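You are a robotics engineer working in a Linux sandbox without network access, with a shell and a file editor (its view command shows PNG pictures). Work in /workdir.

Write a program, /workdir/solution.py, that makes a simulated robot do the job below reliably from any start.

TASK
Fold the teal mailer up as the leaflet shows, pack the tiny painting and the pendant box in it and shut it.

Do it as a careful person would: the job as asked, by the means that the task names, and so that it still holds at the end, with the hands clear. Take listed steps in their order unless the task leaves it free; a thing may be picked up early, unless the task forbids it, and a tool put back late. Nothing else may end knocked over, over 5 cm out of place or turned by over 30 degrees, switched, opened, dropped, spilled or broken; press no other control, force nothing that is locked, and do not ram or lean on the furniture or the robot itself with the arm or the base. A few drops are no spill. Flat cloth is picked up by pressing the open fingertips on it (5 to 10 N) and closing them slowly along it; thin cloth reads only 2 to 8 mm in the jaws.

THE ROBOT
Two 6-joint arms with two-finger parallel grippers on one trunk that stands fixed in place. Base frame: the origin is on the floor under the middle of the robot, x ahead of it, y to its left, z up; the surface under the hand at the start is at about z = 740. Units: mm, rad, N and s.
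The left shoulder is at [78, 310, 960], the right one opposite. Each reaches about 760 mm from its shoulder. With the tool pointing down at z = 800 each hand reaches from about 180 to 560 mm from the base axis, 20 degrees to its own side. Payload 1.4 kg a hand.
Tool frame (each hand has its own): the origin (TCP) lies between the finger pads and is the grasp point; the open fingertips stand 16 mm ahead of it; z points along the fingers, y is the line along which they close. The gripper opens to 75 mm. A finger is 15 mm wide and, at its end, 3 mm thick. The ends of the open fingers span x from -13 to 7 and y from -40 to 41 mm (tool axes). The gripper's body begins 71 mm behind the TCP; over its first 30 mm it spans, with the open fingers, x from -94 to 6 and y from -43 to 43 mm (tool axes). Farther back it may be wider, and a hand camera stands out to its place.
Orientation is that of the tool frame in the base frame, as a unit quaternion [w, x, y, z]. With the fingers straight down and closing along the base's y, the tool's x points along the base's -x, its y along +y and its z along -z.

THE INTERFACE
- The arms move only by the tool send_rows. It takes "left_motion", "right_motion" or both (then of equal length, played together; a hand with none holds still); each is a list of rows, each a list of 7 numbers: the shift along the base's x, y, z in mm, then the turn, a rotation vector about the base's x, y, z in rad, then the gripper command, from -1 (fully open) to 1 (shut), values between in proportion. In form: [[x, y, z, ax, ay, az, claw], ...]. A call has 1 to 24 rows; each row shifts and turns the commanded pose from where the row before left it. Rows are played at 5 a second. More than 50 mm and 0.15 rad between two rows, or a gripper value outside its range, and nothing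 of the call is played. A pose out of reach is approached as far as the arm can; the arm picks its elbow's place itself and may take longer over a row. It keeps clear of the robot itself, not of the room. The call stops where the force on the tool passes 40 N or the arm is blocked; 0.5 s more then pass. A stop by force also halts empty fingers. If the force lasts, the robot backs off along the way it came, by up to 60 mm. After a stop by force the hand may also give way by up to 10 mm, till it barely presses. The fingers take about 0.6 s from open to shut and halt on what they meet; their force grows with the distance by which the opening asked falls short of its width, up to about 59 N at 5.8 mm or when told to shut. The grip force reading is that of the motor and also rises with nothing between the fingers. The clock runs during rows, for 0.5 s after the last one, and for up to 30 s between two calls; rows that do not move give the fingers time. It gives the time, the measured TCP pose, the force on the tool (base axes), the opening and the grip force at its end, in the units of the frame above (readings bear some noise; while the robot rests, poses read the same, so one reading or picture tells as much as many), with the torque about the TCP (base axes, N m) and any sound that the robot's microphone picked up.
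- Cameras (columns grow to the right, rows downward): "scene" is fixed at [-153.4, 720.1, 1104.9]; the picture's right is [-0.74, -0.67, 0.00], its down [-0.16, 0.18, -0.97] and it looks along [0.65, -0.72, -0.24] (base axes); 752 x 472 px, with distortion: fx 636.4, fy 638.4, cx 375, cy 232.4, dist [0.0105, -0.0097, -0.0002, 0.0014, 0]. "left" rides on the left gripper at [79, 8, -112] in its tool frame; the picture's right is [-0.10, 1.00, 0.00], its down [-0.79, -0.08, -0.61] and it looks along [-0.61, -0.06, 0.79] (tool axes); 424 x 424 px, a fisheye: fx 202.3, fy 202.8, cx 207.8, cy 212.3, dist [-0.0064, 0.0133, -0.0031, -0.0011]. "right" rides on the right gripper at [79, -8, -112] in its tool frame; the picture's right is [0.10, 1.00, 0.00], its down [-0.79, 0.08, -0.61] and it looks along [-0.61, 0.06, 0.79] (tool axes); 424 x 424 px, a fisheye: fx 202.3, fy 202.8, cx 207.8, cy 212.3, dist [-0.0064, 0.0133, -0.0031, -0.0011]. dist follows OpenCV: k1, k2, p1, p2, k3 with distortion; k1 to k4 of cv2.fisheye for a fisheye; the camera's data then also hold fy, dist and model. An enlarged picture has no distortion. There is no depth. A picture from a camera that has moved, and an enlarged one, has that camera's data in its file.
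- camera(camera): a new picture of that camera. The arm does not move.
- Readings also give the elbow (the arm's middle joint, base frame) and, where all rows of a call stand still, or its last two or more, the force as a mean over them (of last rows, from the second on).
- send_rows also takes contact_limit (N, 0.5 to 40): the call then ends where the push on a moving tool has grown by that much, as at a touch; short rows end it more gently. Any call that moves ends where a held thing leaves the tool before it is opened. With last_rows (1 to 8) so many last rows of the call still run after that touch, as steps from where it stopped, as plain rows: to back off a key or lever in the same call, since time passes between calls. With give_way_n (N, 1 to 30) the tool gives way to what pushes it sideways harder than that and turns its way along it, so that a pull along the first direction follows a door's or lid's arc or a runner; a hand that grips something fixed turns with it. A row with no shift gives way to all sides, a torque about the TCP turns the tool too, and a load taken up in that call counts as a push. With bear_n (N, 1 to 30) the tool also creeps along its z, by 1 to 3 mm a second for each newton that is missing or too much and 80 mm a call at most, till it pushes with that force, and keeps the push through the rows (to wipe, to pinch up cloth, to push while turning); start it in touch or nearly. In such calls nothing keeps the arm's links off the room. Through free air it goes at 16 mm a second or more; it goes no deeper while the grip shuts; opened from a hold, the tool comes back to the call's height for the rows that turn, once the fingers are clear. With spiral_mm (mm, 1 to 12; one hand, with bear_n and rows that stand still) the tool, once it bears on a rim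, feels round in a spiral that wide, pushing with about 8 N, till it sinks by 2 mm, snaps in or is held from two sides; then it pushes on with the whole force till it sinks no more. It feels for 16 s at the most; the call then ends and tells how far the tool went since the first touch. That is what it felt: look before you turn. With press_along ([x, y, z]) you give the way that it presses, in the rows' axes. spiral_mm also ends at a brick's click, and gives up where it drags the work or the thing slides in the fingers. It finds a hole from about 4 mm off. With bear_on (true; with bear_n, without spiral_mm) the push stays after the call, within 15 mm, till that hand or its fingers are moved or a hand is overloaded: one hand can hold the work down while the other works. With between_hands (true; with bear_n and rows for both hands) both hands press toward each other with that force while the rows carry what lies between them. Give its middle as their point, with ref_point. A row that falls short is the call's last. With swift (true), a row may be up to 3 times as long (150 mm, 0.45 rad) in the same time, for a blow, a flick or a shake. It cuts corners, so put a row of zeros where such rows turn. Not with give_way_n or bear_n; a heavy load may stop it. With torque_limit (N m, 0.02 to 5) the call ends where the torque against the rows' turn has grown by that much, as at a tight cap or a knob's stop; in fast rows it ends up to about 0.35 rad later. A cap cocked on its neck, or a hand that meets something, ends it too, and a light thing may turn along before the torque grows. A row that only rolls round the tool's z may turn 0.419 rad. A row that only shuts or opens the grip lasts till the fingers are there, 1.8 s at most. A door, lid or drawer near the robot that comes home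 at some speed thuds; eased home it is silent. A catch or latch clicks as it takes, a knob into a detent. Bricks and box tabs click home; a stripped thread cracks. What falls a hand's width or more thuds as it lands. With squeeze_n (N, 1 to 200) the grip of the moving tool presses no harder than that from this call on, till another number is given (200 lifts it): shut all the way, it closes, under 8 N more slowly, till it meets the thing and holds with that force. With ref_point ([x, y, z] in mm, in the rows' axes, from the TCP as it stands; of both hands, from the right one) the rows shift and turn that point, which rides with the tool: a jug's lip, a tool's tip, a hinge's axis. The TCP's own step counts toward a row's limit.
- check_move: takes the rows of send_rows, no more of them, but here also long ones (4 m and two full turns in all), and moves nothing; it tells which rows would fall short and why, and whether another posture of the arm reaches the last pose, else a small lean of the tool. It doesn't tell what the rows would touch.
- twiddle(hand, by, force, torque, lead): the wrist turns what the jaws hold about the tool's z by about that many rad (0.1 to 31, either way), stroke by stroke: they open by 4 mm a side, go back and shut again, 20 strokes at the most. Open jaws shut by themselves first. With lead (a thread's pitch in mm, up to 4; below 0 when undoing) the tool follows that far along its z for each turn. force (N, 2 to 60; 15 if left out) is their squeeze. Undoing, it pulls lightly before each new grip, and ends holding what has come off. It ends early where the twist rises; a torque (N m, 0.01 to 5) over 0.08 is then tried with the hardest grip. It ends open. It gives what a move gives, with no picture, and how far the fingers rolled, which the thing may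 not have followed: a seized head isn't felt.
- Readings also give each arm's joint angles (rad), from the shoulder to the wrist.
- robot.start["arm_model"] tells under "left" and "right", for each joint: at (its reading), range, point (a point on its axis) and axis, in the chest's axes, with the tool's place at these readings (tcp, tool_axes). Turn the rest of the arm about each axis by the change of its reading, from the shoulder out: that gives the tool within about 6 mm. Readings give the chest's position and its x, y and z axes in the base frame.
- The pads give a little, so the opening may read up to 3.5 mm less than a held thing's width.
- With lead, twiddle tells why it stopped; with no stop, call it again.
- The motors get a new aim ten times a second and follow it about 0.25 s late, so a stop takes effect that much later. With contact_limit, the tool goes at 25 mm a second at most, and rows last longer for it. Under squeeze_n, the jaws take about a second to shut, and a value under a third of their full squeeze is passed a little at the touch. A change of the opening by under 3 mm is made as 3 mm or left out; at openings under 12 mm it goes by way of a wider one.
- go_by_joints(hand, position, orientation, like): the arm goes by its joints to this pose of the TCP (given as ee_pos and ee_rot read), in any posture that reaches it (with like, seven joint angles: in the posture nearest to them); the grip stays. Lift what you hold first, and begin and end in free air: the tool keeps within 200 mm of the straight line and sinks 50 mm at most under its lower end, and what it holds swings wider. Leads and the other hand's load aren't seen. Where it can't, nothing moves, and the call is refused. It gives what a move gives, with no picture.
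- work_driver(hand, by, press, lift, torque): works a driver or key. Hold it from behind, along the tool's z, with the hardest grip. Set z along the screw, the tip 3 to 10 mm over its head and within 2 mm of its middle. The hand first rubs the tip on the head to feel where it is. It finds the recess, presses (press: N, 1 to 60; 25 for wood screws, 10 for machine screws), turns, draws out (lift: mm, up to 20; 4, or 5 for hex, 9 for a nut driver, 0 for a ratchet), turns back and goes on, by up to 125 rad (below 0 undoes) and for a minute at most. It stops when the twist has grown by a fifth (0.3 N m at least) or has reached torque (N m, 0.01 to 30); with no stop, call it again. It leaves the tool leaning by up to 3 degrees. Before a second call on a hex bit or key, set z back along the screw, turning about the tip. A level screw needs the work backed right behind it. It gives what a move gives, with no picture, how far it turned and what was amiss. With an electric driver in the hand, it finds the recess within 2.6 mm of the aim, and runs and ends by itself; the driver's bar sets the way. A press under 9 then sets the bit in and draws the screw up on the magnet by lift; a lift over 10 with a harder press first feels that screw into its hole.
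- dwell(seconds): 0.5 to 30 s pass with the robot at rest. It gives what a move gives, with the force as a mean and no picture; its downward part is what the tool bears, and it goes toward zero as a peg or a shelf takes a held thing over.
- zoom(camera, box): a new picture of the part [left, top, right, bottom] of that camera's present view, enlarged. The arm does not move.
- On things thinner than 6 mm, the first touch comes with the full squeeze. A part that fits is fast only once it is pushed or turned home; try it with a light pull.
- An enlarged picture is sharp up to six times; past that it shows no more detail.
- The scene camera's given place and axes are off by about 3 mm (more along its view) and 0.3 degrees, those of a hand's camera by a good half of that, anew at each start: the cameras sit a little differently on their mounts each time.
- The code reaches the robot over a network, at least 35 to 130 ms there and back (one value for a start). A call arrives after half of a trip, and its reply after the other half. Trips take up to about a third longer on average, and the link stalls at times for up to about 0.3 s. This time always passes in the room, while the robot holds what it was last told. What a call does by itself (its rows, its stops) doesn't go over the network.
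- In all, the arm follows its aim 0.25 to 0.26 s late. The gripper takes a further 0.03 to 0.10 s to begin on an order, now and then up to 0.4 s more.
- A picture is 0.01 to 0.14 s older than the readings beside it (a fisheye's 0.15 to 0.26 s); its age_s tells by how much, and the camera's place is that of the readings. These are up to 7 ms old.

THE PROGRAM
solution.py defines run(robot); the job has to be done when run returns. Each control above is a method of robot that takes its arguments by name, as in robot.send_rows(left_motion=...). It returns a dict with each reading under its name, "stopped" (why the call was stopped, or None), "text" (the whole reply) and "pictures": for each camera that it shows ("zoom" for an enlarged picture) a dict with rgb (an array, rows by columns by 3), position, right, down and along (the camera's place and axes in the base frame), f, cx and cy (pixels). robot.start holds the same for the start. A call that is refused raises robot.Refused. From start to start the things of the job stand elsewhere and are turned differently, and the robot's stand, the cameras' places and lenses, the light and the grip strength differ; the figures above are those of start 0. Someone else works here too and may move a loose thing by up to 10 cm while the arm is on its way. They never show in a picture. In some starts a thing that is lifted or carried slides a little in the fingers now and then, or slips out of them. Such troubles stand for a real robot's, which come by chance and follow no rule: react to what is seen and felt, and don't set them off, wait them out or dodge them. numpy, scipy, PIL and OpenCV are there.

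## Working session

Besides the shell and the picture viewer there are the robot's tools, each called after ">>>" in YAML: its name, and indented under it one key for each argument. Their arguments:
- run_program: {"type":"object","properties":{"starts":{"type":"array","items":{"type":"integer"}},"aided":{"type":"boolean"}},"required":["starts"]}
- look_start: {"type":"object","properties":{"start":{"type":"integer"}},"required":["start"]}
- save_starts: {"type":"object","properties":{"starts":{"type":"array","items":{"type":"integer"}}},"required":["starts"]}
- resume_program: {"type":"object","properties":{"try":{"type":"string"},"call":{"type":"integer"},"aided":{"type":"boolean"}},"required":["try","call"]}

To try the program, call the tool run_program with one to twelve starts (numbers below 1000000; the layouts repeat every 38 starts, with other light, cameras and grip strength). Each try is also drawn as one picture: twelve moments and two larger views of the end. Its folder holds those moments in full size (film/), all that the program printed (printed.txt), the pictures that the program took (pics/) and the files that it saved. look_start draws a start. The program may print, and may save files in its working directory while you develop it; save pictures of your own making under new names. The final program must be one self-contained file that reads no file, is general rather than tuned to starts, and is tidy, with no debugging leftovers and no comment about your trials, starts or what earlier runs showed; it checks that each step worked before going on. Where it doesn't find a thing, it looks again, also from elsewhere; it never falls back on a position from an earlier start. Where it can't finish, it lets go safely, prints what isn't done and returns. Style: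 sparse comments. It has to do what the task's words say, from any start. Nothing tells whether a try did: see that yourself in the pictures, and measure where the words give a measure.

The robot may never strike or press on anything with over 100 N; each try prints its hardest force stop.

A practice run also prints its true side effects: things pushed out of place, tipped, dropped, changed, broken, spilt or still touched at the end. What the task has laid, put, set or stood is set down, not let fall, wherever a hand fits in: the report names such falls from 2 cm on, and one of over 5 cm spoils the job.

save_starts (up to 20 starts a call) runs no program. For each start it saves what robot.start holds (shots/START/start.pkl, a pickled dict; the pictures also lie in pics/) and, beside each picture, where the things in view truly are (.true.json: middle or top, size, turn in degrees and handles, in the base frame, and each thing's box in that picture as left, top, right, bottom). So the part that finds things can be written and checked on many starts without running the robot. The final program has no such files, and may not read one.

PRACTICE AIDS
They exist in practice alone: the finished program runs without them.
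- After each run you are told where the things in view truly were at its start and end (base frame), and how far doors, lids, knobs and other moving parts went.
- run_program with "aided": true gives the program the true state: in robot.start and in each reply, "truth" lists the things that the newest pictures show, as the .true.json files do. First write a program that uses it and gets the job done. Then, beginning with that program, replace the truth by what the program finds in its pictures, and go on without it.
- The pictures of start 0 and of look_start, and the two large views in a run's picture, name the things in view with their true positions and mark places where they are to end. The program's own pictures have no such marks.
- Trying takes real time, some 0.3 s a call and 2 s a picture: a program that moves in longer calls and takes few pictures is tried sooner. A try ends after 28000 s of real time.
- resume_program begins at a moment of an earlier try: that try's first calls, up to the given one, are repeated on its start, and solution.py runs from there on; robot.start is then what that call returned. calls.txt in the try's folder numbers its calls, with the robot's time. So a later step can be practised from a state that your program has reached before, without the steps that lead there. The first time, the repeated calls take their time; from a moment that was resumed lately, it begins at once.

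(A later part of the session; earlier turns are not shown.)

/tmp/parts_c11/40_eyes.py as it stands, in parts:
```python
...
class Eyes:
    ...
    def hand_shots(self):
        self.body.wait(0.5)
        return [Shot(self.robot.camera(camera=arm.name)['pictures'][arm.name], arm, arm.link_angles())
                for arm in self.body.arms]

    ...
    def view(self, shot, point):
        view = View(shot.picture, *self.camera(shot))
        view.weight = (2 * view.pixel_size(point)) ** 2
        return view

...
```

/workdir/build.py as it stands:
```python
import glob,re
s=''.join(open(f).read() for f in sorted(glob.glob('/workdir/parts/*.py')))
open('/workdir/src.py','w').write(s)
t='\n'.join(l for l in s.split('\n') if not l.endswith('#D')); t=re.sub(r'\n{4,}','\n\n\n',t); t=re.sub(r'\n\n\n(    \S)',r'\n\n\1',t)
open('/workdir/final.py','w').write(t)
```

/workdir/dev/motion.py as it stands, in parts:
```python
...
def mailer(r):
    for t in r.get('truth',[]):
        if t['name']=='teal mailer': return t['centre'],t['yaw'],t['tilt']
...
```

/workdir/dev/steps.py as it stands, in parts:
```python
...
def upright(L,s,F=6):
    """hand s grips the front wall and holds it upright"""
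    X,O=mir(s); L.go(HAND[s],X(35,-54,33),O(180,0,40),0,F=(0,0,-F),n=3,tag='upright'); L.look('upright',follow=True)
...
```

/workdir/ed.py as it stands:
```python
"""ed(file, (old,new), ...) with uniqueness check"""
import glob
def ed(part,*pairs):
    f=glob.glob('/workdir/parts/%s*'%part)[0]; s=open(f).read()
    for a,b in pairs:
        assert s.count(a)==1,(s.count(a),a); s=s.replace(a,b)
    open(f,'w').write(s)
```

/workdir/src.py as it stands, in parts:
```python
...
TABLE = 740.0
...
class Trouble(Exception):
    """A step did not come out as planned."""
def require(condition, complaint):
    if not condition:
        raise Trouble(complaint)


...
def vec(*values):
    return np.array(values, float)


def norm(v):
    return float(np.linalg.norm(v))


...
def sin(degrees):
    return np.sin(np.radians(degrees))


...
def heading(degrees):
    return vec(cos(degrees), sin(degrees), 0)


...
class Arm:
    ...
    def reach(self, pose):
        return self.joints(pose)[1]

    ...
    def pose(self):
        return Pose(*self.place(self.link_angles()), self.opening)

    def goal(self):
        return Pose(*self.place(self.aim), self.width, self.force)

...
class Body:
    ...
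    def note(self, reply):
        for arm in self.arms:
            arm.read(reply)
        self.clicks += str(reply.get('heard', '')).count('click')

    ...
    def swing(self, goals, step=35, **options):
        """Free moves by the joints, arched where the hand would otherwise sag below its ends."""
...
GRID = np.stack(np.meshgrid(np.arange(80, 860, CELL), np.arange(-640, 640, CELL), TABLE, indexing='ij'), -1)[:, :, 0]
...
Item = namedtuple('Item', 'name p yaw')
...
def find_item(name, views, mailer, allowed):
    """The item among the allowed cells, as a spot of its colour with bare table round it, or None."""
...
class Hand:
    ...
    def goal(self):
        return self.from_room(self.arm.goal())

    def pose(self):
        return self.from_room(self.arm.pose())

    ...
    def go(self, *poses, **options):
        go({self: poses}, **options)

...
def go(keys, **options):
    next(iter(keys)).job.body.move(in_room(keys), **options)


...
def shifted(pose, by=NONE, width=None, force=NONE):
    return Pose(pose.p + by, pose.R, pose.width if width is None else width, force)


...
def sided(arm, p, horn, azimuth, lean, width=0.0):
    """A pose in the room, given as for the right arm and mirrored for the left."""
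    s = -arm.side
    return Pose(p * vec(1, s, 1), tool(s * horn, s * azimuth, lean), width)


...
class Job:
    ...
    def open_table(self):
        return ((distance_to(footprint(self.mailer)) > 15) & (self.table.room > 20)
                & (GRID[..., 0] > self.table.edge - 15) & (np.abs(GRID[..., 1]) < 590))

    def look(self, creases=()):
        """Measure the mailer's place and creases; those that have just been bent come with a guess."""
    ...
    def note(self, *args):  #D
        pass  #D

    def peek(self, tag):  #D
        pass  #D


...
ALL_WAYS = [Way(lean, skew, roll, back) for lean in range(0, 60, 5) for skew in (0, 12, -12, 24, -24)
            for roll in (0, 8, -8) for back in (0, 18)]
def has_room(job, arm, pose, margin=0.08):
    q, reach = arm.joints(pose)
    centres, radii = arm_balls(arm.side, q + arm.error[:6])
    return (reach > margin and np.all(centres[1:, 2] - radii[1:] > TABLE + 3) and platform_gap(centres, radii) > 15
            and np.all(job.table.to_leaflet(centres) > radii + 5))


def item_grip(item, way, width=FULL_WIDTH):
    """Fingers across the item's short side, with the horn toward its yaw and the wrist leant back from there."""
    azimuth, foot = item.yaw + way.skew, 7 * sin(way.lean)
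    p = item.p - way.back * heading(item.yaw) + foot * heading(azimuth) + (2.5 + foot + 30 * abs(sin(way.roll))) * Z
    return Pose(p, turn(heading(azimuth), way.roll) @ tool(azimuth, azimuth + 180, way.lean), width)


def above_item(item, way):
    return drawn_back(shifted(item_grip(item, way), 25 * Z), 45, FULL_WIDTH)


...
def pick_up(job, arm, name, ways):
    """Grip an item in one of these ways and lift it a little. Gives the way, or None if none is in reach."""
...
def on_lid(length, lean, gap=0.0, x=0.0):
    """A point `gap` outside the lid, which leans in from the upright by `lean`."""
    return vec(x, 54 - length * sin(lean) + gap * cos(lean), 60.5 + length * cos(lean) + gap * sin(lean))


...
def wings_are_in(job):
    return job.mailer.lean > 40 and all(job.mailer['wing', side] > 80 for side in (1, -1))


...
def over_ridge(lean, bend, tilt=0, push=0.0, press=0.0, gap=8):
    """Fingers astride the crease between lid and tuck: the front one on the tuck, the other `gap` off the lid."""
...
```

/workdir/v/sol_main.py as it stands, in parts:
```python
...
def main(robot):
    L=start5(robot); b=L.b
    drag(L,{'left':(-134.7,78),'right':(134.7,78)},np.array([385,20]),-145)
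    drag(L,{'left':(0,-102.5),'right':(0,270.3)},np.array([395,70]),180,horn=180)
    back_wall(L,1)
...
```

```bash
cd /workdir && cat > /tmp/e.py <<'E'
from ed import ed
ed('35',
("Item = namedtuple(", "LEAST_SCORE = {'painting': 0.03, 'pendant box': 0.33}\nItem = namedtuple("),
("score[cell] < 0.1 or", "score[cell] < LEAST_SCORE[name] or"))
ed('65',
("for lean in range(0, 60, 5) for skew", "for lean in range(-25, 60, 5) for skew"),
("""    azimuth, foot = item.yaw + way.skew, 7 * sin(way.lean)
    p = item.p - way.back * heading(item.yaw) + foot * heading(azimuth) + (2.5 + foot + 30 * abs(sin(way.roll))) * Z
""","""    azimuth, foot = item.yaw + way.skew, 7 * sin(way.lean)
    height = 2.5 + max(foot, -2 * foot) + 30 * abs(sin(way.roll))
    p = item.p - way.back * heading(item.yaw) + foot * heading(azimuth) + height * Z
"""),
("""def choose_grip(""","""def can_grip(job, arm, item, way, margin=0.08):
    grip = item_grip(item, way)
    approach = shifted(grip, 30 * Z), above_item(item, way)
    return has_room(job, arm, grip, margin) and all(arm.reach(pose) > 0.4 * margin for pose in approach)


def choose_grip("""),
("""    return next((choice for choice in sorted(choices, key=cost)
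                 if has_room(job, arm, item_grip(*choice)) and arm.reach(above_item(*choice)) > 0.03), None)
""","""    return next((choice for choice in sorted(choices, key=cost) if can_grip(job, arm, *choice)), None)
"""),
("""    for outlook in [None] * (near is not None) + [(380, -300, 25), (340, -260, 0), (420, -120, 25)]:
        allowed = job.open_table()
        if outlook:
            x, y, lean = outlook
            job.body.swing({arm: sided(arm, vec(x, y, 940), 0, 180, lean) for arm in job.body.arms})
        else:
            allowed &= np.linalg.norm(GRID - near, axis=-1) < 150
        views = [job.eyes.view(shot, job.mailer.origin) for shot in job.eyes.hand_shots()]
        item = find_item(name, views, job.mailer, allowed)
        job.note('item', name, item)  #D
        if item:
            job.items[name] = item
            return item
    raise Trouble(f'the {name} was not found')
""","""    def views():
        return [job.eyes.view(shot, job.mailer.origin) for shot in job.eyes.hand_shots()]

    item = None
    if near is not None:
        item = find_item(name, views(), job.mailer, job.open_table() & (np.linalg.norm(GRID - near, axis=-1) < 150))
    if not item:
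        overview = []
        for x, y, lean in (420, -120, 25), (340, -260, 0), (380, -300, 25):
            job.body.swing({arm: sided(arm, vec(x, y, 940), 0, 180, lean) for arm in job.body.arms})
            overview += views()
        item = find_item(name, overview, job.mailer, job.open_table())
    job.items[name] = item
    job.note('item', name, item)  #D
    require(item, f'the {name} was not found')
    return item
"""),
("""        if not choice:
            return None
""","""        if not choice:
            job.items[name] = None
            return None
"""),
("""        grip = item_grip(item, way)
        if norm(item.p - before.p) > 20 or abs(item.yaw - before.yaw) > 20 or not has_room(job, arm, grip, 0.02):
            continue
""","""        if norm(item.p - before.p) > 20 or abs(item.yaw - before.yaw) > 20 or not can_grip(job, arm, item, way, 0.03):
            continue
        grip = item_grip(item, way)
"""),
("""def parking_place(job, arm, name):
    \"\"\"A place to the arm's side that the folding leaves alone.\"\"\"
""","""def parking_places(job, arm, name):
    \"\"\"Places to the arm's side that the folding leaves alone, the best first.\"\"\"
"""),
("""    return max((vec(x, y * arm.side, TABLE) for x in range(400, 580, 20) for y in range(380, 460, 20)), key=room)
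""","""    places = [vec(x, y * arm.side, TABLE) for x in range(400, 580, 20) for y in range(380, 460, 20)]
    return [Item(name, p, 0) for p in sorted(places, key=room, reverse=True)]
"""),
("""    for _ in range(4):
        way = pick_up(job, arm, name, ALL_WAYS)
        if not way:
            raise Trouble(f'the {name} is out of reach')
        parked = Item(name, parking_place(job, arm, name), 0)
""","""    for _ in range(5):
        way = pick_up(job, arm, name, ALL_WAYS)
        require(way, f'the {name} is out of reach')
        places = parking_places(job, arm, name)
        parked = next((item for item in places if can_grip(job, arm, item, way)), places[0])
"""),
("else None).p - parked.p) < 30:", "else None).p - places[0].p) < 30:"),
)
ed('80',
('''def clasp(hand):
    """Pinch both of this side's ears and wipe them down till the back wall stands just short of upright."""
''','''def wipe_ears(hand):
    """Pinch both of this side's ears lightly and wipe them down, which pulls the back wall in."""
'''),
("""        missing = 89.5 - job.mailer['back']
        if missing < 2.5:
""","""        missing = 88 - job.mailer['back']
        if missing < 2:
"""),
("""    require(-2 < missing < 4, 'the back wall does not stand upright')
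    hand.go(hand.pose()._replace(R=R, width=0, force=-3 * Z), rows=3)
    hand.go(hand.goal(), rows=4, squeeze_n=22)
    job.peek('clasped')  #D
""","""    hand.go(hand.pose()._replace(R=R, width=0, force=-3 * Z), rows=3)


def clasp(hand):
    \"\"\"Hold the ears so that the back wall stands just short of upright; farther in, it blocks the side walls.\"\"\"
    for _ in range(4):
        wipe_ears(hand)
        hand.go(hand.goal(), rows=4, squeeze_n=22)
        hand.job.peek('clasped')  #D
        hand.job.look({'front': 88})
        if 85 < hand.job.mailer['back'] < 89.6:
            return
        hand.go(shifted(hand.goal(), width=44), rows=5)
    raise Trouble('the back wall does not stand upright')
"""))
ed('85',
("job.mailer.lean > 40 and all", "job.mailer.lean > 36 and all"),
("""    for _ in range(2):
        if 30 < job.mailer.lean < 46:
            missing = on_lid(104.5, 50) - on_lid(104.5, job.mailer.lean)
            go({hand: [shifted(hand.goal(), missing, force=hand.goal().force)] for hand in hands}, rows=4)
            job.look()
""",""),
("""    job.look()
    main.go(over_ridge(job.mailer.lean""","""    job.look()
    require(wings_are_in(job), 'the lid sprang up')
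    main.go(over_ridge(job.mailer.lean"""),
)
E
python3 /tmp/e.py && python3 build.py && cat parts/20_mailer.py parts/40_eyes.py
```

```text
# ---------------------------------------------------------------- the mailer
# Its frame lies under the middle of its base: x toward a side wall (sign +1 or -1), y toward the lid.

CARD = 3.0
Panel = namedtuple('Panel', 'parent hinge outward outline')


def arc(x, y, radius, start, end):
    return [(x + radius * cos(a), y + radius * sin(a)) for a in np.linspace(start, end, 6)]


def symmetric(half):
    return half + [(-x, y) for x, y in half[::-1] if x]


def make_panels():
    panels = {
        'base': Panel(None, NONE, NONE, symmetric([(88.3, -54), (88.3, 54)])),
        'front': Panel('base', -54 * Y, -Y, symmetric(arc(0, -113, 10.5, 90, 0) + [(85.5, -113), (85.5, -54)])),
        'back': Panel('base', 54 * Y, Y, symmetric([(85.5, 54), (85.5, 113)])),
        'lid': Panel('back', 113 * Y, Y, symmetric([(77.5, 113), (77.5, 217.5)])),
        'tuck': Panel('lid', 217.5 * Y, Y, symmetric([(71.7, 217.5)] + arc(49.2, 248, 22.5, 0, 90)))}
    ear = [(85, 57.3), (131.7, 57.3), (134.7, 60.5), (134.7, 95.2), (110, 109.3), (85, 111)]
    end = [(154, 50.8), (211.5, 47.8), (211.5, 40), (213.8, 38), (213.8, 19), (211.5, 17)]
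    wing = [(77, 114.5), (86, 117.8), (96.7, 124.3), (108.5, 134.8), (118.4, 147.6), (126.6, 161.5),
            (126.6, 194), (77, 211.6)]
    for s in (1, -1):
        for name, parent, hinge, outline in [
                ('front ear', 'front', 85, [(x, -y) for x, y in ear]),
                ('back ear', 'back', 85, ear),
                ('outer', 'base', 88.3, [(88.3, -55), (147.3, -55), (147.3, 55), (88.3, 55)]),
                ('top', ('outer', s), 147.3, [(147.3, -51), (154, -51), (154, 51), (147.3, 51)]),
                ('inner', ('top', s), 154, end + [(x, -y) for x, y in end[::-1]]),
                ('wing', 'lid', 77, wing)]:
            panels[name, s] = Panel(parent, s * hinge * X, s * X, [(s * x, y) for x, y in outline])
    return panels


PANELS = make_panels()


class Mailer:
    """The mailer's place and the angles of its creases, by name."""

    def __init__(self, values=()):
        self.values = dict.fromkeys(['x', 'y', 'yaw', *PANELS], 0.0)
        self.values.update(values)

    def __getitem__(self, name):
        return self.values[name]

    def but(self, changes):
        return Mailer({**self.values, **changes})

    @property
    def origin(self):
        return vec(self['x'], self['y'], TABLE)

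    @property
    def axes(self):
        return turn(Z, self['yaw'])

    @property
    def middle(self):
        """The middle of the flat blank."""
        return self.origin + self.axes @ (65 * Y)

    @property
    def lean(self):
        """How far the lid leans in from the upright."""
        return self['back'] + self['lid'] - 90

    def frames(self):
        """For each panel, the motion that takes it from the flat blank to the room."""
        frames = {'base': (self.axes, self.origin)}
        for name, panel in PANELS.items():
            if panel.parent:
                R0, t0 = frames[panel.parent]
                R = turn(vec(panel.outward[1], -panel.outward[0], 0), self[name])
                hinge = panel.hinge + CARD / 2 * Z
                frames[name] = R0 @ R, R0 @ (hinge - R @ hinge) + t0
        return frames

    def spot(self, name, x, y, gap=0.0):
        R, t = self.frames()[name]
        return R @ vec(x, y, CARD / 2 - gap) + t


def rim_points(outline, spacing):
    """Points round an outline, anticlockwise, and its outward normals there."""
    corners = np.array(outline, float)
    if cv2.contourArea(corners.astype(np.float32), True) < 0:
        corners = corners[::-1]
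    points, normals = [], []
    for a, b in zip(corners, np.roll(corners, -1, 0)):
        count = int(norm(b - a) / spacing) + 1
        along = unit(b - a)
        points += [(*(a + (b - a) * k / count), 0) for k in range(count)]
        normals += [(along[1], -along[0], 0)] * count
    return np.array(points), np.array(normals)


RIMS = {name: rim_points(panel.outline, 4) for name, panel in PANELS.items()}
ROUGH_RIMS = {name: rim_points(panel.outline, 30) for name, panel in PANELS.items()}


def carried_by(hinge, name):
    return name is not None and (name == hinge or carried_by(hinge, PANELS[name].parent))


Shot = namedtuple('Shot', 'picture arm q')


class Eyes:
    """The three cameras and what has been learnt about where they truly are."""

    def __init__(self, robot, body):
        self.robot, self.body = robot, body
        pictures = robot.start['pictures']
        self.scene = View(pictures['scene'], *camera_pose(pictures['scene']))
        self.first_shots = [Shot(pictures['scene'], None, None)]
        self.mounts = {}
        for arm in body.arms:
            (p, R), (origin, axes) = forward(arm.side, arm.q), camera_pose(pictures[arm.name])
            self.mounts[arm] = R.T @ (origin - p), R.T @ axes
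            self.first_shots.append(Shot(pictures[arm.name], arm, arm.q))
        self.scene_error = np.zeros(6)

    def hand_shots(self):
        self.body.wait(0.5)
        return [Shot(self.robot.camera(camera=arm.name)['pictures'][arm.name], arm, arm.link_angles())
                for arm in self.body.arms]

    def scene_shot(self, point, size):
        half = size / 2 / self.scene.pixel_size(point) * vec(1, 0.63)
        corner = np.array(self.scene.teal.shape[::-1])
        half *= min(1, *(corner / 2 / half))
        centre = np.clip(self.scene.project(point), half, corner - half)
        box = [int(value) for value in (*(centre - half), *(centre + half))]
        return Shot(self.robot.zoom(camera='scene', box=box)['pictures']['zoom'], None, None)

    def camera(self, shot):
        if shot.arm is None:
            return nudged(*camera_pose(shot.picture), self.scene_error)
        p, R = shot.arm.place(shot.q)
        origin, axes = nudged(*self.mounts[shot.arm], shot.arm.error[21:])
        return p + R @ origin, R @ axes

    def view(self, shot, point):
        view = View(shot.picture, *self.camera(shot))
        view.weight = (2 * view.pixel_size(point)) ** 2
        return view

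    def find_blank(self, shots):
        views = [self.view(shot, vec(420, 0, TABLE)) for shot in shots]
        found = []
        for yaw in range(0, 360, 30):
            x, y, _ = vec(420, -30, 0) - 65 * heading(yaw + 90)
            found.append(climb(views, Mailer({'x': x, 'y': y, 'yaw': yaw}), {'x': 50, 'y': 50, 'yaw': 12}, 2))
        found.sort(key=lambda item: -item[0])
        found = [climb(views, mailer, {'x': 16, 'y': 16, 'yaw': 6}, 3) for _, mailer in found[:4]]
        return max(found, key=lambda item: item[0])[1]

    def calibrate(self, shots, blank):
        """Find the errors of the arms and cameras, and the blank's place, from pictures of the blank.

        Gives the blank and the least number of pictures of one hand that bear the result out.
        """
        arms = self.body.arms
        scale = np.r_[30, 30, 5, np.repeat([3, 0.005], 3), ERROR_SPREAD, ERROR_SPREAD]
        x, start = np.zeros(len(scale)), blank

        def adopt(x):
            (dx, dy, dyaw), self.scene_error, *errors = np.split(x * scale, [3, 9, 9 + len(ERROR_SPREAD)])
            for arm, error in zip(arms, errors):
                arm.error = USUAL_ERROR + error
            return start.but({'x': start['x'] + dx, 'y': start['y'] + dy, 'yaw': start['yaw'] + dyaw})

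        def misfit(x):
            blank = adopt(x)
            base, flat = blank.origin, blank.axes
            rows = []
            for shot, origin, axes, whiten in seen:
                p, R = self.camera(shot)
                rows.append(whiten @ np.r_[p - base - flat @ origin, rotvec(R @ (flat @ axes).T)])
            return np.array(rows)

        for radii in (28, 20, 14, 10, 7, 5, 4, 3), (12, 8, 5, 4, 3, 3), (7, 5, 4, 3, 3):
            blank, seen = adopt(x), []
            for shot in shots:
                view = self.view(shot, blank.origin)
                _, (shift,), covariance, agreeing = align([view], blank, {}, (25, 0.08), radii)
                if agreeing > 60:
                    origin, axes = nudged(view.origin, view.axes, shift)
                    noise = 0.4 * covariance + np.diag(np.repeat([0.5, 0.002], 3) ** 2)
                    whiten = np.linalg.cholesky(np.linalg.inv(noise)).T
                    seen.append((shot, blank.axes.T @ (origin - blank.origin), blank.axes.T @ axes, whiten))
            if len(seen) < 4:
                return adopt(0 * x), 0
            rows = misfit(x)
            J = np.stack([(misfit(x + d) - rows) / 0.01 for d in 0.01 * np.eye(len(x))], -1)
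            x0 = x
            for tolerance in 100, 30, 10, 6, 4, 4, 4:
                weights = 1 / (1 + np.sum((rows + J @ (x - x0)) ** 2, 1) / tolerance ** 2)
                H = np.eye(len(x)) + np.einsum('s,sri,srj->ij', weights, J, J)
                x = np.linalg.solve(H, np.einsum('s,sri,sr->i', weights, J, J @ x0 - rows))
        good = [item[0].arm for item, row in zip(seen, misfit(x)) if norm(row) < 5]
        return adopt(x), min(good.count(arm) for arm in arms)
```

```bash
cd /workdir && python3 dry3.py "[(370,180,190,602)]"
cat solution.py
```

```text
370 180
  lift_lid_end       reach 0.53 plat 91 table -22 xmax 477 gap 203 rows 69
  fold_back          reach 0.33 plat 91 table -22 xmax 502 gap 28 rows 80
  fold_front         reach 0.28 plat 21 table -9 xmax 502 gap 15 rows 136
  fold_first_ears    reach 0.36 plat 25 table 4 xmax 587 gap 64 rows 151
  fold_second_ears   reach 0.43 plat 25 table 4 xmax 589 gap 92 rows 137
  stand_walls_up     reach 0.38 plat 65 table 10 xmax 508 gap 38 rows 107
  close_first_side   reach 0.51 plat 55 table 11 xmax 472 gap 20 rows 246
  close_second_side  reach 0.42 plat 44 table 12 xmax 479 gap 23 rows 286
  pack               reach 0.69 plat 77 table 43 xmax 570 gap 121 rows 193
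  crease_wings       reach 0.41 plat 98 table 104 xmax 549 gap 53 rows 75
  crease_tuck        reach 0.12 plat 55 table 32 xmax 531 gap 29 rows 85
  shut_lid           reach 0.34 plat 71 table 21 xmax 526 gap 52 rows 172
import sys; sys.path[:0]=['/workdir/dev','/workdir']
import src, drive
def run(robot): drive.drive(robot,src,troubles=3)
```

>>> run_program:
  starts: [138,140,112,105,76,77,78,79,80,81,82,83]
  aided: true

```text
start 138: the program ran to its end; ended at 1009 s after 714 calls; force stops 0; side effects: post box right roll is still touched; post canvas does not stay where it was left; picture: runs/083_start138/film.png
truly, at the start (base frame, mm): teal mailer middle [290.0, -112.0, 741.0], turned -58.0 degrees; tiny painting middle [222.0, 292.0, 748.0], turned -32.0 degrees; teal mailer inside top [294.0, -109.0, 743.0], turned -58.0 degrees; pendant box middle [319.0, -427.0, 749.0], turned 65.0 degrees; teal mailer right front ear middle [278.0, -247.0, 741.0], turned to -0.0 degrees (shut 90.0, open 0.0); teal mailer right outer wall middle [353.0, -211.0, 741.0], turned to -0.0 degrees (shut 90.0, open 0.0); teal mailer right wall top middle [370.0, -239.0, 741.0], turned to 0.0 degrees (shut 90.0, open 0.0); teal mailer right inner wall middle [388.0, -267.0, 741.0], turned to 0.0 degrees (shut 90.0, open 0.0); teal mailer front wall middle [220.0, -156.0, 741.0], turned to 0.0 degrees (shut 90.0, open 0.0); teal mailer right back ear middle [417.0, -160.0, 741.0], turned to 0.0 degrees (shut 90.0, open 0.0); teal mailer back wall middle [361.0, -67.0, 741.0], turned to -0.0 degrees (shut 90.0, open 0.0); teal mailer right lid wing middle [483.0, -107.0, 741.0], turned to 0.0 degrees (shut 90.0, open 0.0); teal mailer left front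 ear middle [163.0, -63.0, 741.0], turned to -0.0 degrees (shut 90.0, open 0.0); teal mailer left outer wall middle [227.0, -12.0, 741.0], turned to -0.0 degrees (shut 90.0, open 0.0); teal mailer lid middle [430.0, -23.0, 741.0], turned to -0.0 degrees (shut 90.0, open 0.0); teal mailer left back ear middle [302.0, 24.0, 741.0], turned to 0.0 degrees (shut 90.0, open 0.0)
truly, at the end (base frame, mm): teal mailer middle [378.0, -311.0, 824.0], turned -98.0 degrees; teal mailer right wall top middle [390.0, -309.0, 927.0], turned to 88.2 degrees (shut 90.0, open 0.0); teal mailer right front ear middle [352.0, -324.0, 914.0], turned to 89.5 degrees (shut 90.0, open 0.0); teal mailer right lid wing middle [384.0, -323.0, 908.0], turned to 88.9 degrees (shut 90.0, open 0.0); teal mailer right outer wall middle [381.0, -334.0, 915.0], turned to 89.5 degrees (shut 90.0, open 0.0); teal mailer right inner wall middle [382.0, -330.0, 909.0], turned to 91.1 degrees (shut 90.0, open 0.0); teal mailer lid middle [396.0, -265.0, 854.0], turned to 90.7 degrees (shut 90.0, open 0.0); teal mailer tuck flap middle [339.0, -271.0, 845.0], turned to 88.9 degrees (shut 90.0, open 0.0); teal mailer front wall middle [336.0, -271.0, 845.0], turned to 89.4 degrees (shut 90.0, open 0.0); teal mailer back wall middle [438.0, -303.0, 834.0], turned to 91.0 degrees (shut 90.0, open 0.0); teal mailer left lid wing middle [395.0, -241.0, 777.0], turned to 88.7 degrees (shut 90.0, open 0.0); teal mailer left wall top middle [402.0, -219.0, 783.0], turned to 87.0 degrees (shut 90.0, open 0.0); teal mailer left inner wall middle [393.0, -244.0, 771.0], turned to 92.5 degrees (shut 90.0, open 0.0); teal mailer left outer wall middle [393.0, -240.0, 765.0], turned to 89.5 degrees (shut 90.0, open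 0.0); leaflet middle [690.0, -178.0, 873.0], turned -102.0 degrees
truly, parts that move: teal mailer right front ear turns from 90 (shut) to 0 (open) degrees: -0 at the start, -4.9 to 139.7 on the way, 89.5 at the end; teal mailer right outer wall turns from 90 (shut) to 0 (open) degrees: -0 at the start, -0 to 90.4 on the way, 89.5 at the end; teal mailer right wall top turns from 90 (shut) to 0 (open) degrees: 0 at the start, -0.1 to 99.2 on the way, 88.2 at the end; teal mailer right inner wall turns from 90 (shut) to 0 (open) degrees: 0 at the start, 0 to 107.8 on the way, 91.1 at the end; teal mailer front wall turns from 90 (shut) to 0 (open) degrees: 0 at the start, 0 to 137.1 on the way, 89.4 at the end; teal mailer right back ear turns from 90 (shut) to 0 (open) degrees: 0 at the start, -7.9 to 134 on the way, 89.5 at the end; teal mailer back wall turns from 90 (shut) to 0 (open) degrees: -0 at the start, -0 to 138.6 on the way, 91 at the end; teal mailer right lid wing turns from 90 (shut) to 0 (open) degrees: 0 at the start, 0 to 104.1 on the way, 88.9 at the end
Trouble with shutting the lid: it did not come out right.
Trouble with shutting the lid: the left hand cannot reach.
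Trouble with shutting the lid: the left hand cannot reach.

start 140: the program ran to its end; ended at 981 s after 713 calls; force stops 0; side effects: none; picture: runs/083_start140/film.png
truly, at the start (base frame, mm): teal mailer middle [323.0, 46.0, 741.0], turned 163.0 degrees; tiny painting middle [373.0, 245.0, 748.0], turned 68.0 degrees; teal mailer inside top [321.0, 42.0, 743.0], turned 163.0 degrees; pendant box middle [440.0, -325.0, 749.0], turned 72.0 degrees; teal mailer lid middle [273.0, -112.0, 741.0], turned to -0.0 degrees (shut 90.0, open 0.0); teal mailer left lid wing middle [367.0, -142.0, 741.0], turned to 0.0 degrees (shut 90.0, open 0.0); teal mailer back wall middle [298.0, -34.0, 741.0], turned to -0.0 degrees (shut 90.0, open 0.0); teal mailer left back ear middle [402.0, -65.0, 741.0], turned to 0.0 degrees (shut 90.0, open 0.0); teal mailer tuck flap middle [250.0, -187.0, 741.0], turned to -0.0 degrees (shut 90.0, open 0.0); teal mailer right lid wing middle [179.0, -84.0, 741.0], turned to 0.0 degrees (shut 90.0, open 0.0); teal mailer right front ear middle [243.0, 156.0, 741.0], turned to -0.0 degrees (shut 90.0, open 0.0); teal mailer front wall middle [347.0, 125.0, 741.0], turned to 0.0 degrees (shut 90.0, open 0.0); teal mailer left outer wall middle [435.0, 11.0, 741.0], turned to -0.0 degrees (shut 90.0, open 0.0); teal mailer right back ear middle [194.0, -1.0, 741.0], turned to 0.0 degrees (shut 90.0, open 0.0); teal mailer left wall top middle [467.0, 1.0, 741.0], turned to 0.0 degrees (shut 90.0, open 0.0); teal mailer right outer wall middle [210.0, 81.0, 741.0], turned to -0.0 degrees (shut 90.0, open 0.0)
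truly, at the end (base frame, mm): teal mailer middle [422.0, -5.0, 741.0], turned -90.0 degrees; teal mailer right wall top middle [421.0, -91.0, 801.0], turned to 88.2 degrees (shut 90.0, open 0.0); teal mailer left wall top middle [422.0, 80.0, 801.0], turned to 87.3 degrees (shut 90.0, open 0.0); teal mailer right outer wall middle [421.0, -94.0, 771.0], turned to 89.5 degrees (shut 90.0, open 0.0); teal mailer left outer wall middle [422.0, 83.0, 771.0], turned to 89.5 degrees (shut 90.0, open 0.0); teal mailer right inner wall middle [421.0, -87.0, 772.0], turned to 91.1 degrees (shut 90.0, open 0.0); teal mailer right lid wing middle [422.0, -83.0, 777.0], turned to 88.9 degrees (shut 90.0, open 0.0); teal mailer left inner wall middle [422.0, 76.0, 772.0], turned to 92.0 degrees (shut 90.0, open 0.0); teal mailer lid middle [422.0, -5.0, 798.0], turned to 91.5 degrees (shut 90.0, open 0.0); teal mailer front wall middle [367.0, -5.0, 771.0], turned to 89.4 degrees (shut 90.0, open 0.0); teal mailer tuck flap middle [370.0, -5.0, 770.0], turned to 88.1 degrees (shut 90.0, open 0.0); teal mailer back wall middle [475.0, -6.0, 771.0], turned to 91.1 degrees (shut 90.0, open 0.0); leaflet middle [709.0, -49.0, 873.0], turned -94.0 degrees
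truly, parts that move: teal mailer lid turns from 90 (shut) to 0 (open) degrees: -0 at the start, -17.9 to 91.5 on the way, 91.5 at the end; teal mailer left lid wing turns from 90 (shut) to 0 (open) degrees: 0 at the start, 0 to 103.8 on the way, 88.9 at the end; teal mailer back wall turns from 90 (shut) to 0 (open) degrees: -0 at the start, -0 to 138.6 on the way, 91.1 at the end; teal mailer left back ear turns from 90 (shut) to 0 (open) degrees: 0 at the start, -7.8 to 137.9 on the way, 89.5 at the end; teal mailer tuck flap turns from 90 (shut) to 0 (open) degrees: -0 at the start, -2.3 to 129.7 on the way, 88.1 at the end; teal mailer right lid wing turns from 90 (shut) to 0 (open) degrees: 0 at the start, 0 to 102.7 on the way, 88.9 at the end; teal mailer right front ear turns from 90 (shut) to 0 (open) degrees: -0 at the start, -4.9 to 140.2 on the way, 89.5 at the end; teal mailer front wall turns from 90 (shut) to 0 (open) degrees: 0 at the start, 0 to 137.2 on the way, 89.4 at the end

start 112: the program ran to its end; ended at 988 s after 687 calls; force stops 0; side effects: none; picture: runs/083_start112/film.png
truly, at the start (base frame, mm): teal mailer middle [367.0, -26.0, 741.0], turned -112.0 degrees; tiny painting middle [445.0, 297.0, 748.0], turned -33.0 degrees; teal mailer inside top [371.0, -28.0, 743.0], turned -112.0 degrees; pendant box middle [361.0, -290.0, 749.0], turned 80.0 degrees; teal mailer right inner wall middle [298.0, -196.0, 741.0], turned to 0.0 degrees (shut 90.0, open 0.0); teal mailer right wall top middle [310.0, -166.0, 741.0], turned to 0.0 degrees (shut 90.0, open 0.0); teal mailer right outer wall middle [323.0, -136.0, 741.0], turned to -0.0 degrees (shut 90.0, open 0.0); teal mailer right back ear middle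 [402.0, -158.0, 741.0], turned to 0.0 degrees (shut 90.0, open 0.0); teal mailer left inner wall middle [437.0, 143.0, 741.0], turned to 0.0 degrees (shut 90.0, open 0.0)
truly, at the end (base frame, mm): teal mailer middle [441.0, 11.0, 741.0], turned -91.0 degrees; teal mailer left wall top middle [443.0, 96.0, 801.0], turned to 89.8 degrees (shut 90.0, open 0.0); teal mailer left outer wall middle [443.0, 99.0, 771.0], turned to 89.5 degrees (shut 90.0, open 0.0); teal mailer right wall top middle [440.0, -74.0, 801.0], turned to 88.5 degrees (shut 90.0, open 0.0); teal mailer left lid wing middle [443.0, 88.0, 777.0], turned to 88.9 degrees (shut 90.0, open 0.0); teal mailer left inner wall middle [443.0, 92.0, 772.0], turned to 89.5 degrees (shut 90.0, open 0.0); teal mailer right front ear middle [409.0, -74.0, 770.0], turned to 89.5 degrees (shut 90.0, open 0.0); teal mailer right outer wall middle [439.0, -78.0, 771.0], turned to 89.5 degrees (shut 90.0, open 0.0); teal mailer right inner wall middle [440.0, -71.0, 772.0], turned to 90.8 degrees (shut 90.0, open 0.0); teal mailer lid middle [442.0, 11.0, 798.0], turned to 91.5 degrees (shut 90.0, open 0.0); teal mailer front wall middle [387.0, 12.0, 771.0], turned to 89.3 degrees (shut 90.0, open 0.0); teal mailer tuck flap middle [390.0, 12.0, 770.0], turned to 88.1 degrees (shut 90.0, open 0.0); teal mailer back wall middle [495.0, 10.0, 771.0], turned to 91.1 degrees (shut 90.0, open 0.0)
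truly, parts that move: teal mailer right inner wall turns from 90 (shut) to 0 (open) degrees: 0 at the start, -0.1 to 107 on the way, 90.8 at the end; teal mailer right wall top turns from 90 (shut) to 0 (open) degrees: 0 at the start, -0.1 to 99.4 on the way, 88.5 at the end; teal mailer right outer wall turns from 90 (shut) to 0 (open) degrees: -0 at the start, -0 to 90.4 on the way, 89.5 at the end; teal mailer right back ear turns from 90 (shut) to 0 (open) degrees: 0 at the start, -7.7 to 137.3 on the way, 89.5 at the end; teal mailer left inner wall turns from 90 (shut) to 0 (open) degrees: 0 at the start, 0 to 107.5 on the way, 89.5 at the end; teal mailer right lid wing turns from 90 (shut) to 0 (open) degrees: 0 at the start, -0.3 to 101.5 on the way, 88.9 at the end; teal mailer left wall top turns from 90 (shut) to 0 (open) degrees: 0 at the start, 0 to 98.2 on the way, 89.8 at the end; teal mailer left front ear turns from 90 (shut) to 0 (open) degrees: -0 at the start, -5.6 to 135.4 on the way, 89.5 at the end
Trouble with the back wall: it did not come out right.

start 105: the program ran to its end; ended at 936 s after 647 calls; force stops 0; side effects: none; picture: runs/083_start105/film.png
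truly, at the start (base frame, mm): teal mailer middle [464.0, -112.0, 741.0], turned -43.0 degrees; tiny painting middle [485.0, 227.0, 748.0], turned 114.0 degrees; teal mailer inside top [467.0, -109.0, 743.0], turned -43.0 degrees; pendant box middle [326.0, -437.0, 749.0], turned -50.0 degrees; teal mailer front wall middle [408.0, -173.0, 741.0], turned to 0.0 degrees (shut 90.0, open 0.0); teal mailer left front ear middle [329.0, -99.0, 741.0], turned to -0.0 degrees (shut 90.0, open 0.0); teal mailer right front ear middle [488.0, -246.0, 741.0], turned to -0.0 degrees (shut 90.0, open 0.0); teal mailer left outer wall middle [378.0, -32.0, 741.0], turned to -0.0 degrees (shut 90.0, open 0.0); teal mailer left wall top middle [354.0, -10.0, 741.0], turned to 0.0 degrees (shut 90.0, open 0.0); teal mailer right outer wall middle [551.0, -192.0, 741.0], turned to -0.0 degrees (shut 90.0, open 0.0); teal mailer left inner wall middle [330.0, 12.0, 741.0], turned to 0.0 degrees (shut 90.0, open 0.0); teal mailer right wall top middle [575.0, -215.0, 741.0], turned to 0.0 degrees (shut 90.0, open 0.0); teal mailer right inner wall middle [599.0, -237.0, 741.0], turned to 0.0 degrees (shut 90.0, open 0.0); teal mailer back wall middle [521.0, -51.0, 741.0], turned to -0.0 degrees (shut 90.0, open 0.0); teal mailer left back ear middle [440.0, 22.0, 741.0], turned to 0.0 degrees (shut 90.0, open 0.0); teal mailer right back ear middle [600.0, -126.0, 741.0], turned to 0.0 degrees (shut 90.0, open 0.0)
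truly, at the end (base frame, mm): teal mailer middle [434.0, 0.0, 741.0], turned -93.0 degrees; teal mailer left wall top middle [438.0, 85.0, 801.0], turned to 90.3 degrees (shut 90.0, open 0.0); teal mailer right wall top middle [430.0, -85.0, 800.0], turned to 90.8 degrees (shut 90.0, open 0.0); teal mailer left outer wall middle [439.0, 89.0, 771.0], turned to 89.5 degrees (shut 90.0, open 0.0); teal mailer left inner wall middle [438.0, 81.0, 771.0], turned to 89.0 degrees (shut 90.0, open 0.0); teal mailer left lid wing middle [439.0, 77.0, 777.0], turned to 88.9 degrees (shut 90.0, open 0.0); teal mailer right outer wall middle [430.0, -88.0, 771.0], turned to 89.5 degrees (shut 90.0, open 0.0); teal mailer right lid wing middle [431.0, -77.0, 777.0], turned to 88.7 degrees (shut 90.0, open 0.0); teal mailer right inner wall middle [430.0, -81.0, 771.0], turned to 88.8 degrees (shut 90.0, open 0.0); teal mailer lid middle [435.0, 0.0, 798.0], turned to 91.5 degrees (shut 90.0, open 0.0); teal mailer front wall middle [380.0, 3.0, 771.0], turned to 89.3 degrees (shut 90.0, open 0.0); teal mailer tuck flap middle [383.0, 3.0, 770.0], turned to 88.1 degrees (shut 90.0, open 0.0); teal mailer back wall middle [488.0, -3.0, 771.0], turned to 91.0 degrees (shut 90.0, open 0.0)
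truly, parts that move: teal mailer front wall turns from 90 (shut) to 0 (open) degrees: 0 at the start, 0 to 136.7 on the way, 89.3 at the end; teal mailer left front ear turns from 90 (shut) to 0 (open) degrees: -0 at the start, -4.1 to 143 on the way, 89.5 at the end; teal mailer right front ear turns from 90 (shut) to 0 (open) degrees: -0 at the start, -4.1 to 141.9 on the way, 89.5 at the end; teal mailer left outer wall turns from 90 (shut) to 0 (open) degrees: -0 at the start, -0 to 90.4 on the way, 89.5 at the end; teal mailer left wall top turns from 90 (shut) to 0 (open) degrees: 0 at the start, 0 to 99.4 on the way, 90.3 at the end; teal mailer right outer wall turns from 90 (shut) to 0 (open) degrees: -0 at the start, -0 to 90.4 on the way, 89.5 at the end; teal mailer left inner wall turns from 90 (shut) to 0 (open) degrees: 0 at the start, 0 to 112.1 on the way, 89 at the end; teal mailer right wall top turns from 90 (shut) to 0 (open) degrees: 0 at the start, 0 to 99.3 on the way, 90.8 at the end

start 76: the program ran to its end; ended at 944 s after 655 calls; force stops 0; side effects: post box left roll is still touched; picture: runs/083_start76/film.png
truly, at the start (base frame, mm): teal mailer middle [428.0, -40.0, 741.0], turned -107.0 degrees; tiny painting middle [702.0, 85.0, 748.0], turned -174.0 degrees; teal mailer inside top [432.0, -41.0, 743.0], turned -107.0 degrees; pendant box middle [518.0, -297.0, 749.0], turned 158.0 degrees; teal mailer right inner wall middle [374.0, -215.0, 741.0], turned to 0.0 degrees (shut 90.0, open 0.0); teal mailer right wall top middle [383.0, -184.0, 741.0], turned to 0.0 degrees (shut 90.0, open 0.0); teal mailer left front ear middle [382.0, 88.0, 741.0], turned to -0.0 degrees (shut 90.0,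 open 0.0); teal mailer left inner wall middle [483.0, 135.0, 741.0], turned to 0.0 degrees (shut 90.0, open 0.0)
truly, at the end (base frame, mm): teal mailer middle [386.0, 306.0, 826.0], turned -68.0 degrees; teal mailer left wall top middle [392.0, 305.0, 930.0], turned to 89.4 degrees (shut 90.0, open 0.0); teal mailer left outer wall middle [380.0, 328.0, 916.0], turned to 89.5 degrees (shut 90.0, open 0.0); teal mailer lid middle [408.0, 264.0, 857.0], turned to 91.4 degrees (shut 90.0, open 0.0); teal mailer front wall middle [348.0, 260.0, 844.0], turned to 89.4 degrees (shut 90.0, open 0.0); teal mailer back wall middle [446.0, 307.0, 840.0], turned to 91.0 degrees (shut 90.0, open 0.0); teal mailer right lid wing middle [416.0, 241.0, 780.0], turned to 88.6 degrees (shut 90.0, open 0.0); teal mailer right wall top middle [426.0, 219.0, 786.0], turned to 88.4 degrees (shut 90.0, open 0.0); teal mailer right outer wall middle [415.0, 239.0, 768.0], turned to 89.5 degrees (shut 90.0, open 0.0)
truly, parts that move: teal mailer right inner wall turns from 90 (shut) to 0 (open) degrees: 0 at the start, 0 to 107.9 on the way, 91.2 at the end; teal mailer right wall top turns from 90 (shut) to 0 (open) degrees: 0 at the start, 0 to 98.6 on the way, 88.4 at the end; teal mailer left front ear turns from 90 (shut) to 0 (open) degrees: -0 at the start, -4.7 to 141.2 on the way, 89.5 at the end; teal mailer left inner wall turns from 90 (shut) to 0 (open) degrees: 0 at the start, 0 to 106.6 on the way, 90 at the end; teal mailer right outer wall turns from 90 (shut) to 0 (open) degrees: -0 at the start, -0 to 90.4 on the way, 89.5 at the end; teal mailer right back ear turns from 90 (shut) to 0 (open) degrees: 0 at the start, -4.9 to 137.9 on the way, 89.5 at the end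; teal mailer right front ear turns from 90 (shut) to 0 (open) degrees: -0 at the start, -4.7 to 139.3 on the way, 89.5 at the end; teal mailer right lid wing turns from 90 (shut) to 0 (open) degrees: 0 at the start, 0 to 102.7 on the way, 88.6 at the end

start 77: the program ran to its end; ended at 969 s after 651 calls; force stops 0; side effects: none; picture: runs/083_start77/film.png
truly, at the start (base frame, mm): teal mailer middle [438.0, 68.0, 741.0], turned -141.0 degrees; tiny painting middle [340.0, 260.0, 748.0], turned -179.0 degrees; teal mailer inside top [441.0, 64.0, 743.0], turned -141.0 degrees; pendant box middle [445.0, -257.0, 749.0], turned 166.0 degrees; teal mailer right inner wall middle [297.0, -49.0, 741.0], turned to 0.0 degrees (shut 90.0, open 0.0); teal mailer right wall top middle [321.0, -28.0, 741.0], turned to 0.0 degrees (shut 90.0, open 0.0); teal mailer right back ear middle [406.0, -65.0, 741.0], turned to 0.0 degrees (shut 90.0, open 0.0); teal mailer right outer wall middle [347.0, -7.0, 741.0], turned to -0.0 degrees (shut 90.0, open 0.0); teal mailer right lid wing middle [467.0, -123.0, 741.0], turned to 0.0 degrees (shut 90.0, open 0.0); teal mailer right front ear middle [302.0, 62.0, 741.0], turned to -0.0 degrees (shut 90.0, open 0.0); teal mailer front wall middle [385.0, 132.0, 741.0], turned to 0.0 degrees (shut 90.0, open 0.0); teal mailer back wall middle [491.0, 3.0, 741.0], turned to -0.0 degrees (shut 90.0, open 0.0); teal mailer lid middle [543.0, -60.0, 741.0], turned to -0.0 degrees (shut 90.0, open 0.0); teal mailer left front ear middle [470.0, 200.0, 741.0], turned to -0.0 degrees (shut 90.0, open 0.0); teal mailer tuck flap middle [593.0, -121.0, 741.0], turned to -0.0 degrees (shut 90.0, open 0.0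); teal mailer left outer wall middle [529.0, 142.0, 741.0], turned to -0.0 degrees (shut 90.0, open 0.0)
truly, at the end (base frame, mm): teal mailer middle [441.0, 5.0, 741.0], turned -90.0 degrees; teal mailer left wall top middle [440.0, 90.0, 800.0], turned to 92.7 degrees (shut 90.0, open 0.0); teal mailer right wall top middle [441.0, -80.0, 800.0], turned to 91.6 degrees (shut 90.0, open 0.0); teal mailer left front ear middle [410.0, 90.0, 770.0], turned to 89.5 degrees (shut 90.0, open 0.0); teal mailer left outer wall middle [440.0, 94.0, 771.0], turned to 89.5 degrees (shut 90.0, open 0.0); teal mailer right outer wall middle [441.0, -83.0, 771.0], turned to 89.5 degrees (shut 90.0, open 0.0); teal mailer left lid wing middle [441.0, 83.0, 777.0], turned to 88.9 degrees (shut 90.0, open 0.0); teal mailer left inner wall middle [440.0, 87.0, 771.0], turned to 86.6 degrees (shut 90.0, open 0.0); teal mailer right inner wall middle [441.0, -76.0, 771.0], turned to 87.7 degrees (shut 90.0, open 0.0); teal mailer lid middle [441.0, 5.0, 798.0], turned to 91.5 degrees (shut 90.0, open 0.0); teal mailer front wall middle [386.0, 5.0, 771.0], turned to 89.3 degrees (shut 90.0, open 0.0); teal mailer tuck flap middle [389.0, 5.0, 770.0], turned to 88.1 degrees (shut 90.0, open 0.0); teal mailer back wall middle [494.0, 6.0, 771.0], turned to 91.1 degrees (shut 90.0, open 0.0)
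truly, parts that move: teal mailer right inner wall turns from 90 (shut) to 0 (open) degrees: 0 at the start, 0 to 109.2 on the way, 87.7 at the end; teal mailer right wall top turns from 90 (shut) to 0 (open) degrees: 0 at the start, 0 to 98.2 on the way, 91.6 at the end; teal mailer right back ear turns from 90 (shut) to 0 (open) degrees: 0 at the start, -6.1 to 131.6 on the way, 89.5 at the end; teal mailer right outer wall turns from 90 (shut) to 0 (open) degrees: -0 at the start, -0 to 90.4 on the way, 89.5 at the end; teal mailer right lid wing turns from 90 (shut) to 0 (open) degrees: 0 at the start, 0 to 102.2 on the way, 88.9 at the end; teal mailer right front ear turns from 90 (shut) to 0 (open) degrees: -0 at the start, -3.7 to 140.5 on the way, 89.5 at the end; teal mailer front wall turns from 90 (shut) to 0 (open) degrees: 0 at the start, 0 to 136.5 on the way, 89.3 at the end; teal mailer back wall turns from 90 (shut) to 0 (open) degrees: -0 at the start, -0 to 137.8 on the way, 91.1 at the end

start 78: the program ran to its end; ended at 917 s after 652 calls; force stops 0; side effects: none; picture: runs/083_start78/film.png
truly, at the start (base frame, mm): teal mailer middle [420.0, 5.0, 741.0], turned -67.0 degrees; tiny painting middle [626.0, 262.0, 748.0], turned 44.0 degrees; teal mailer inside top [423.0, 7.0, 743.0], turned -67.0 degrees; pendant box middle [632.0, -289.0, 749.0], turned -134.0 degrees; teal mailer left inner wall middle [349.0, 174.0, 741.0], turned to 0.0 degrees (shut 90.0, open 0.0); teal mailer left wall top middle [361.0, 144.0, 741.0], turned to 0.0 degrees (shut 90.0, open 0.0); teal mailer right front ear middle [386.0, -127.0, 741.0], turned to -0.0 degrees (shut 90.0, open 0.0); teal mailer left outer wall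 middle [374.0, 114.0, 741.0], turned to -0.0 degrees (shut 90.0, open 0.0)
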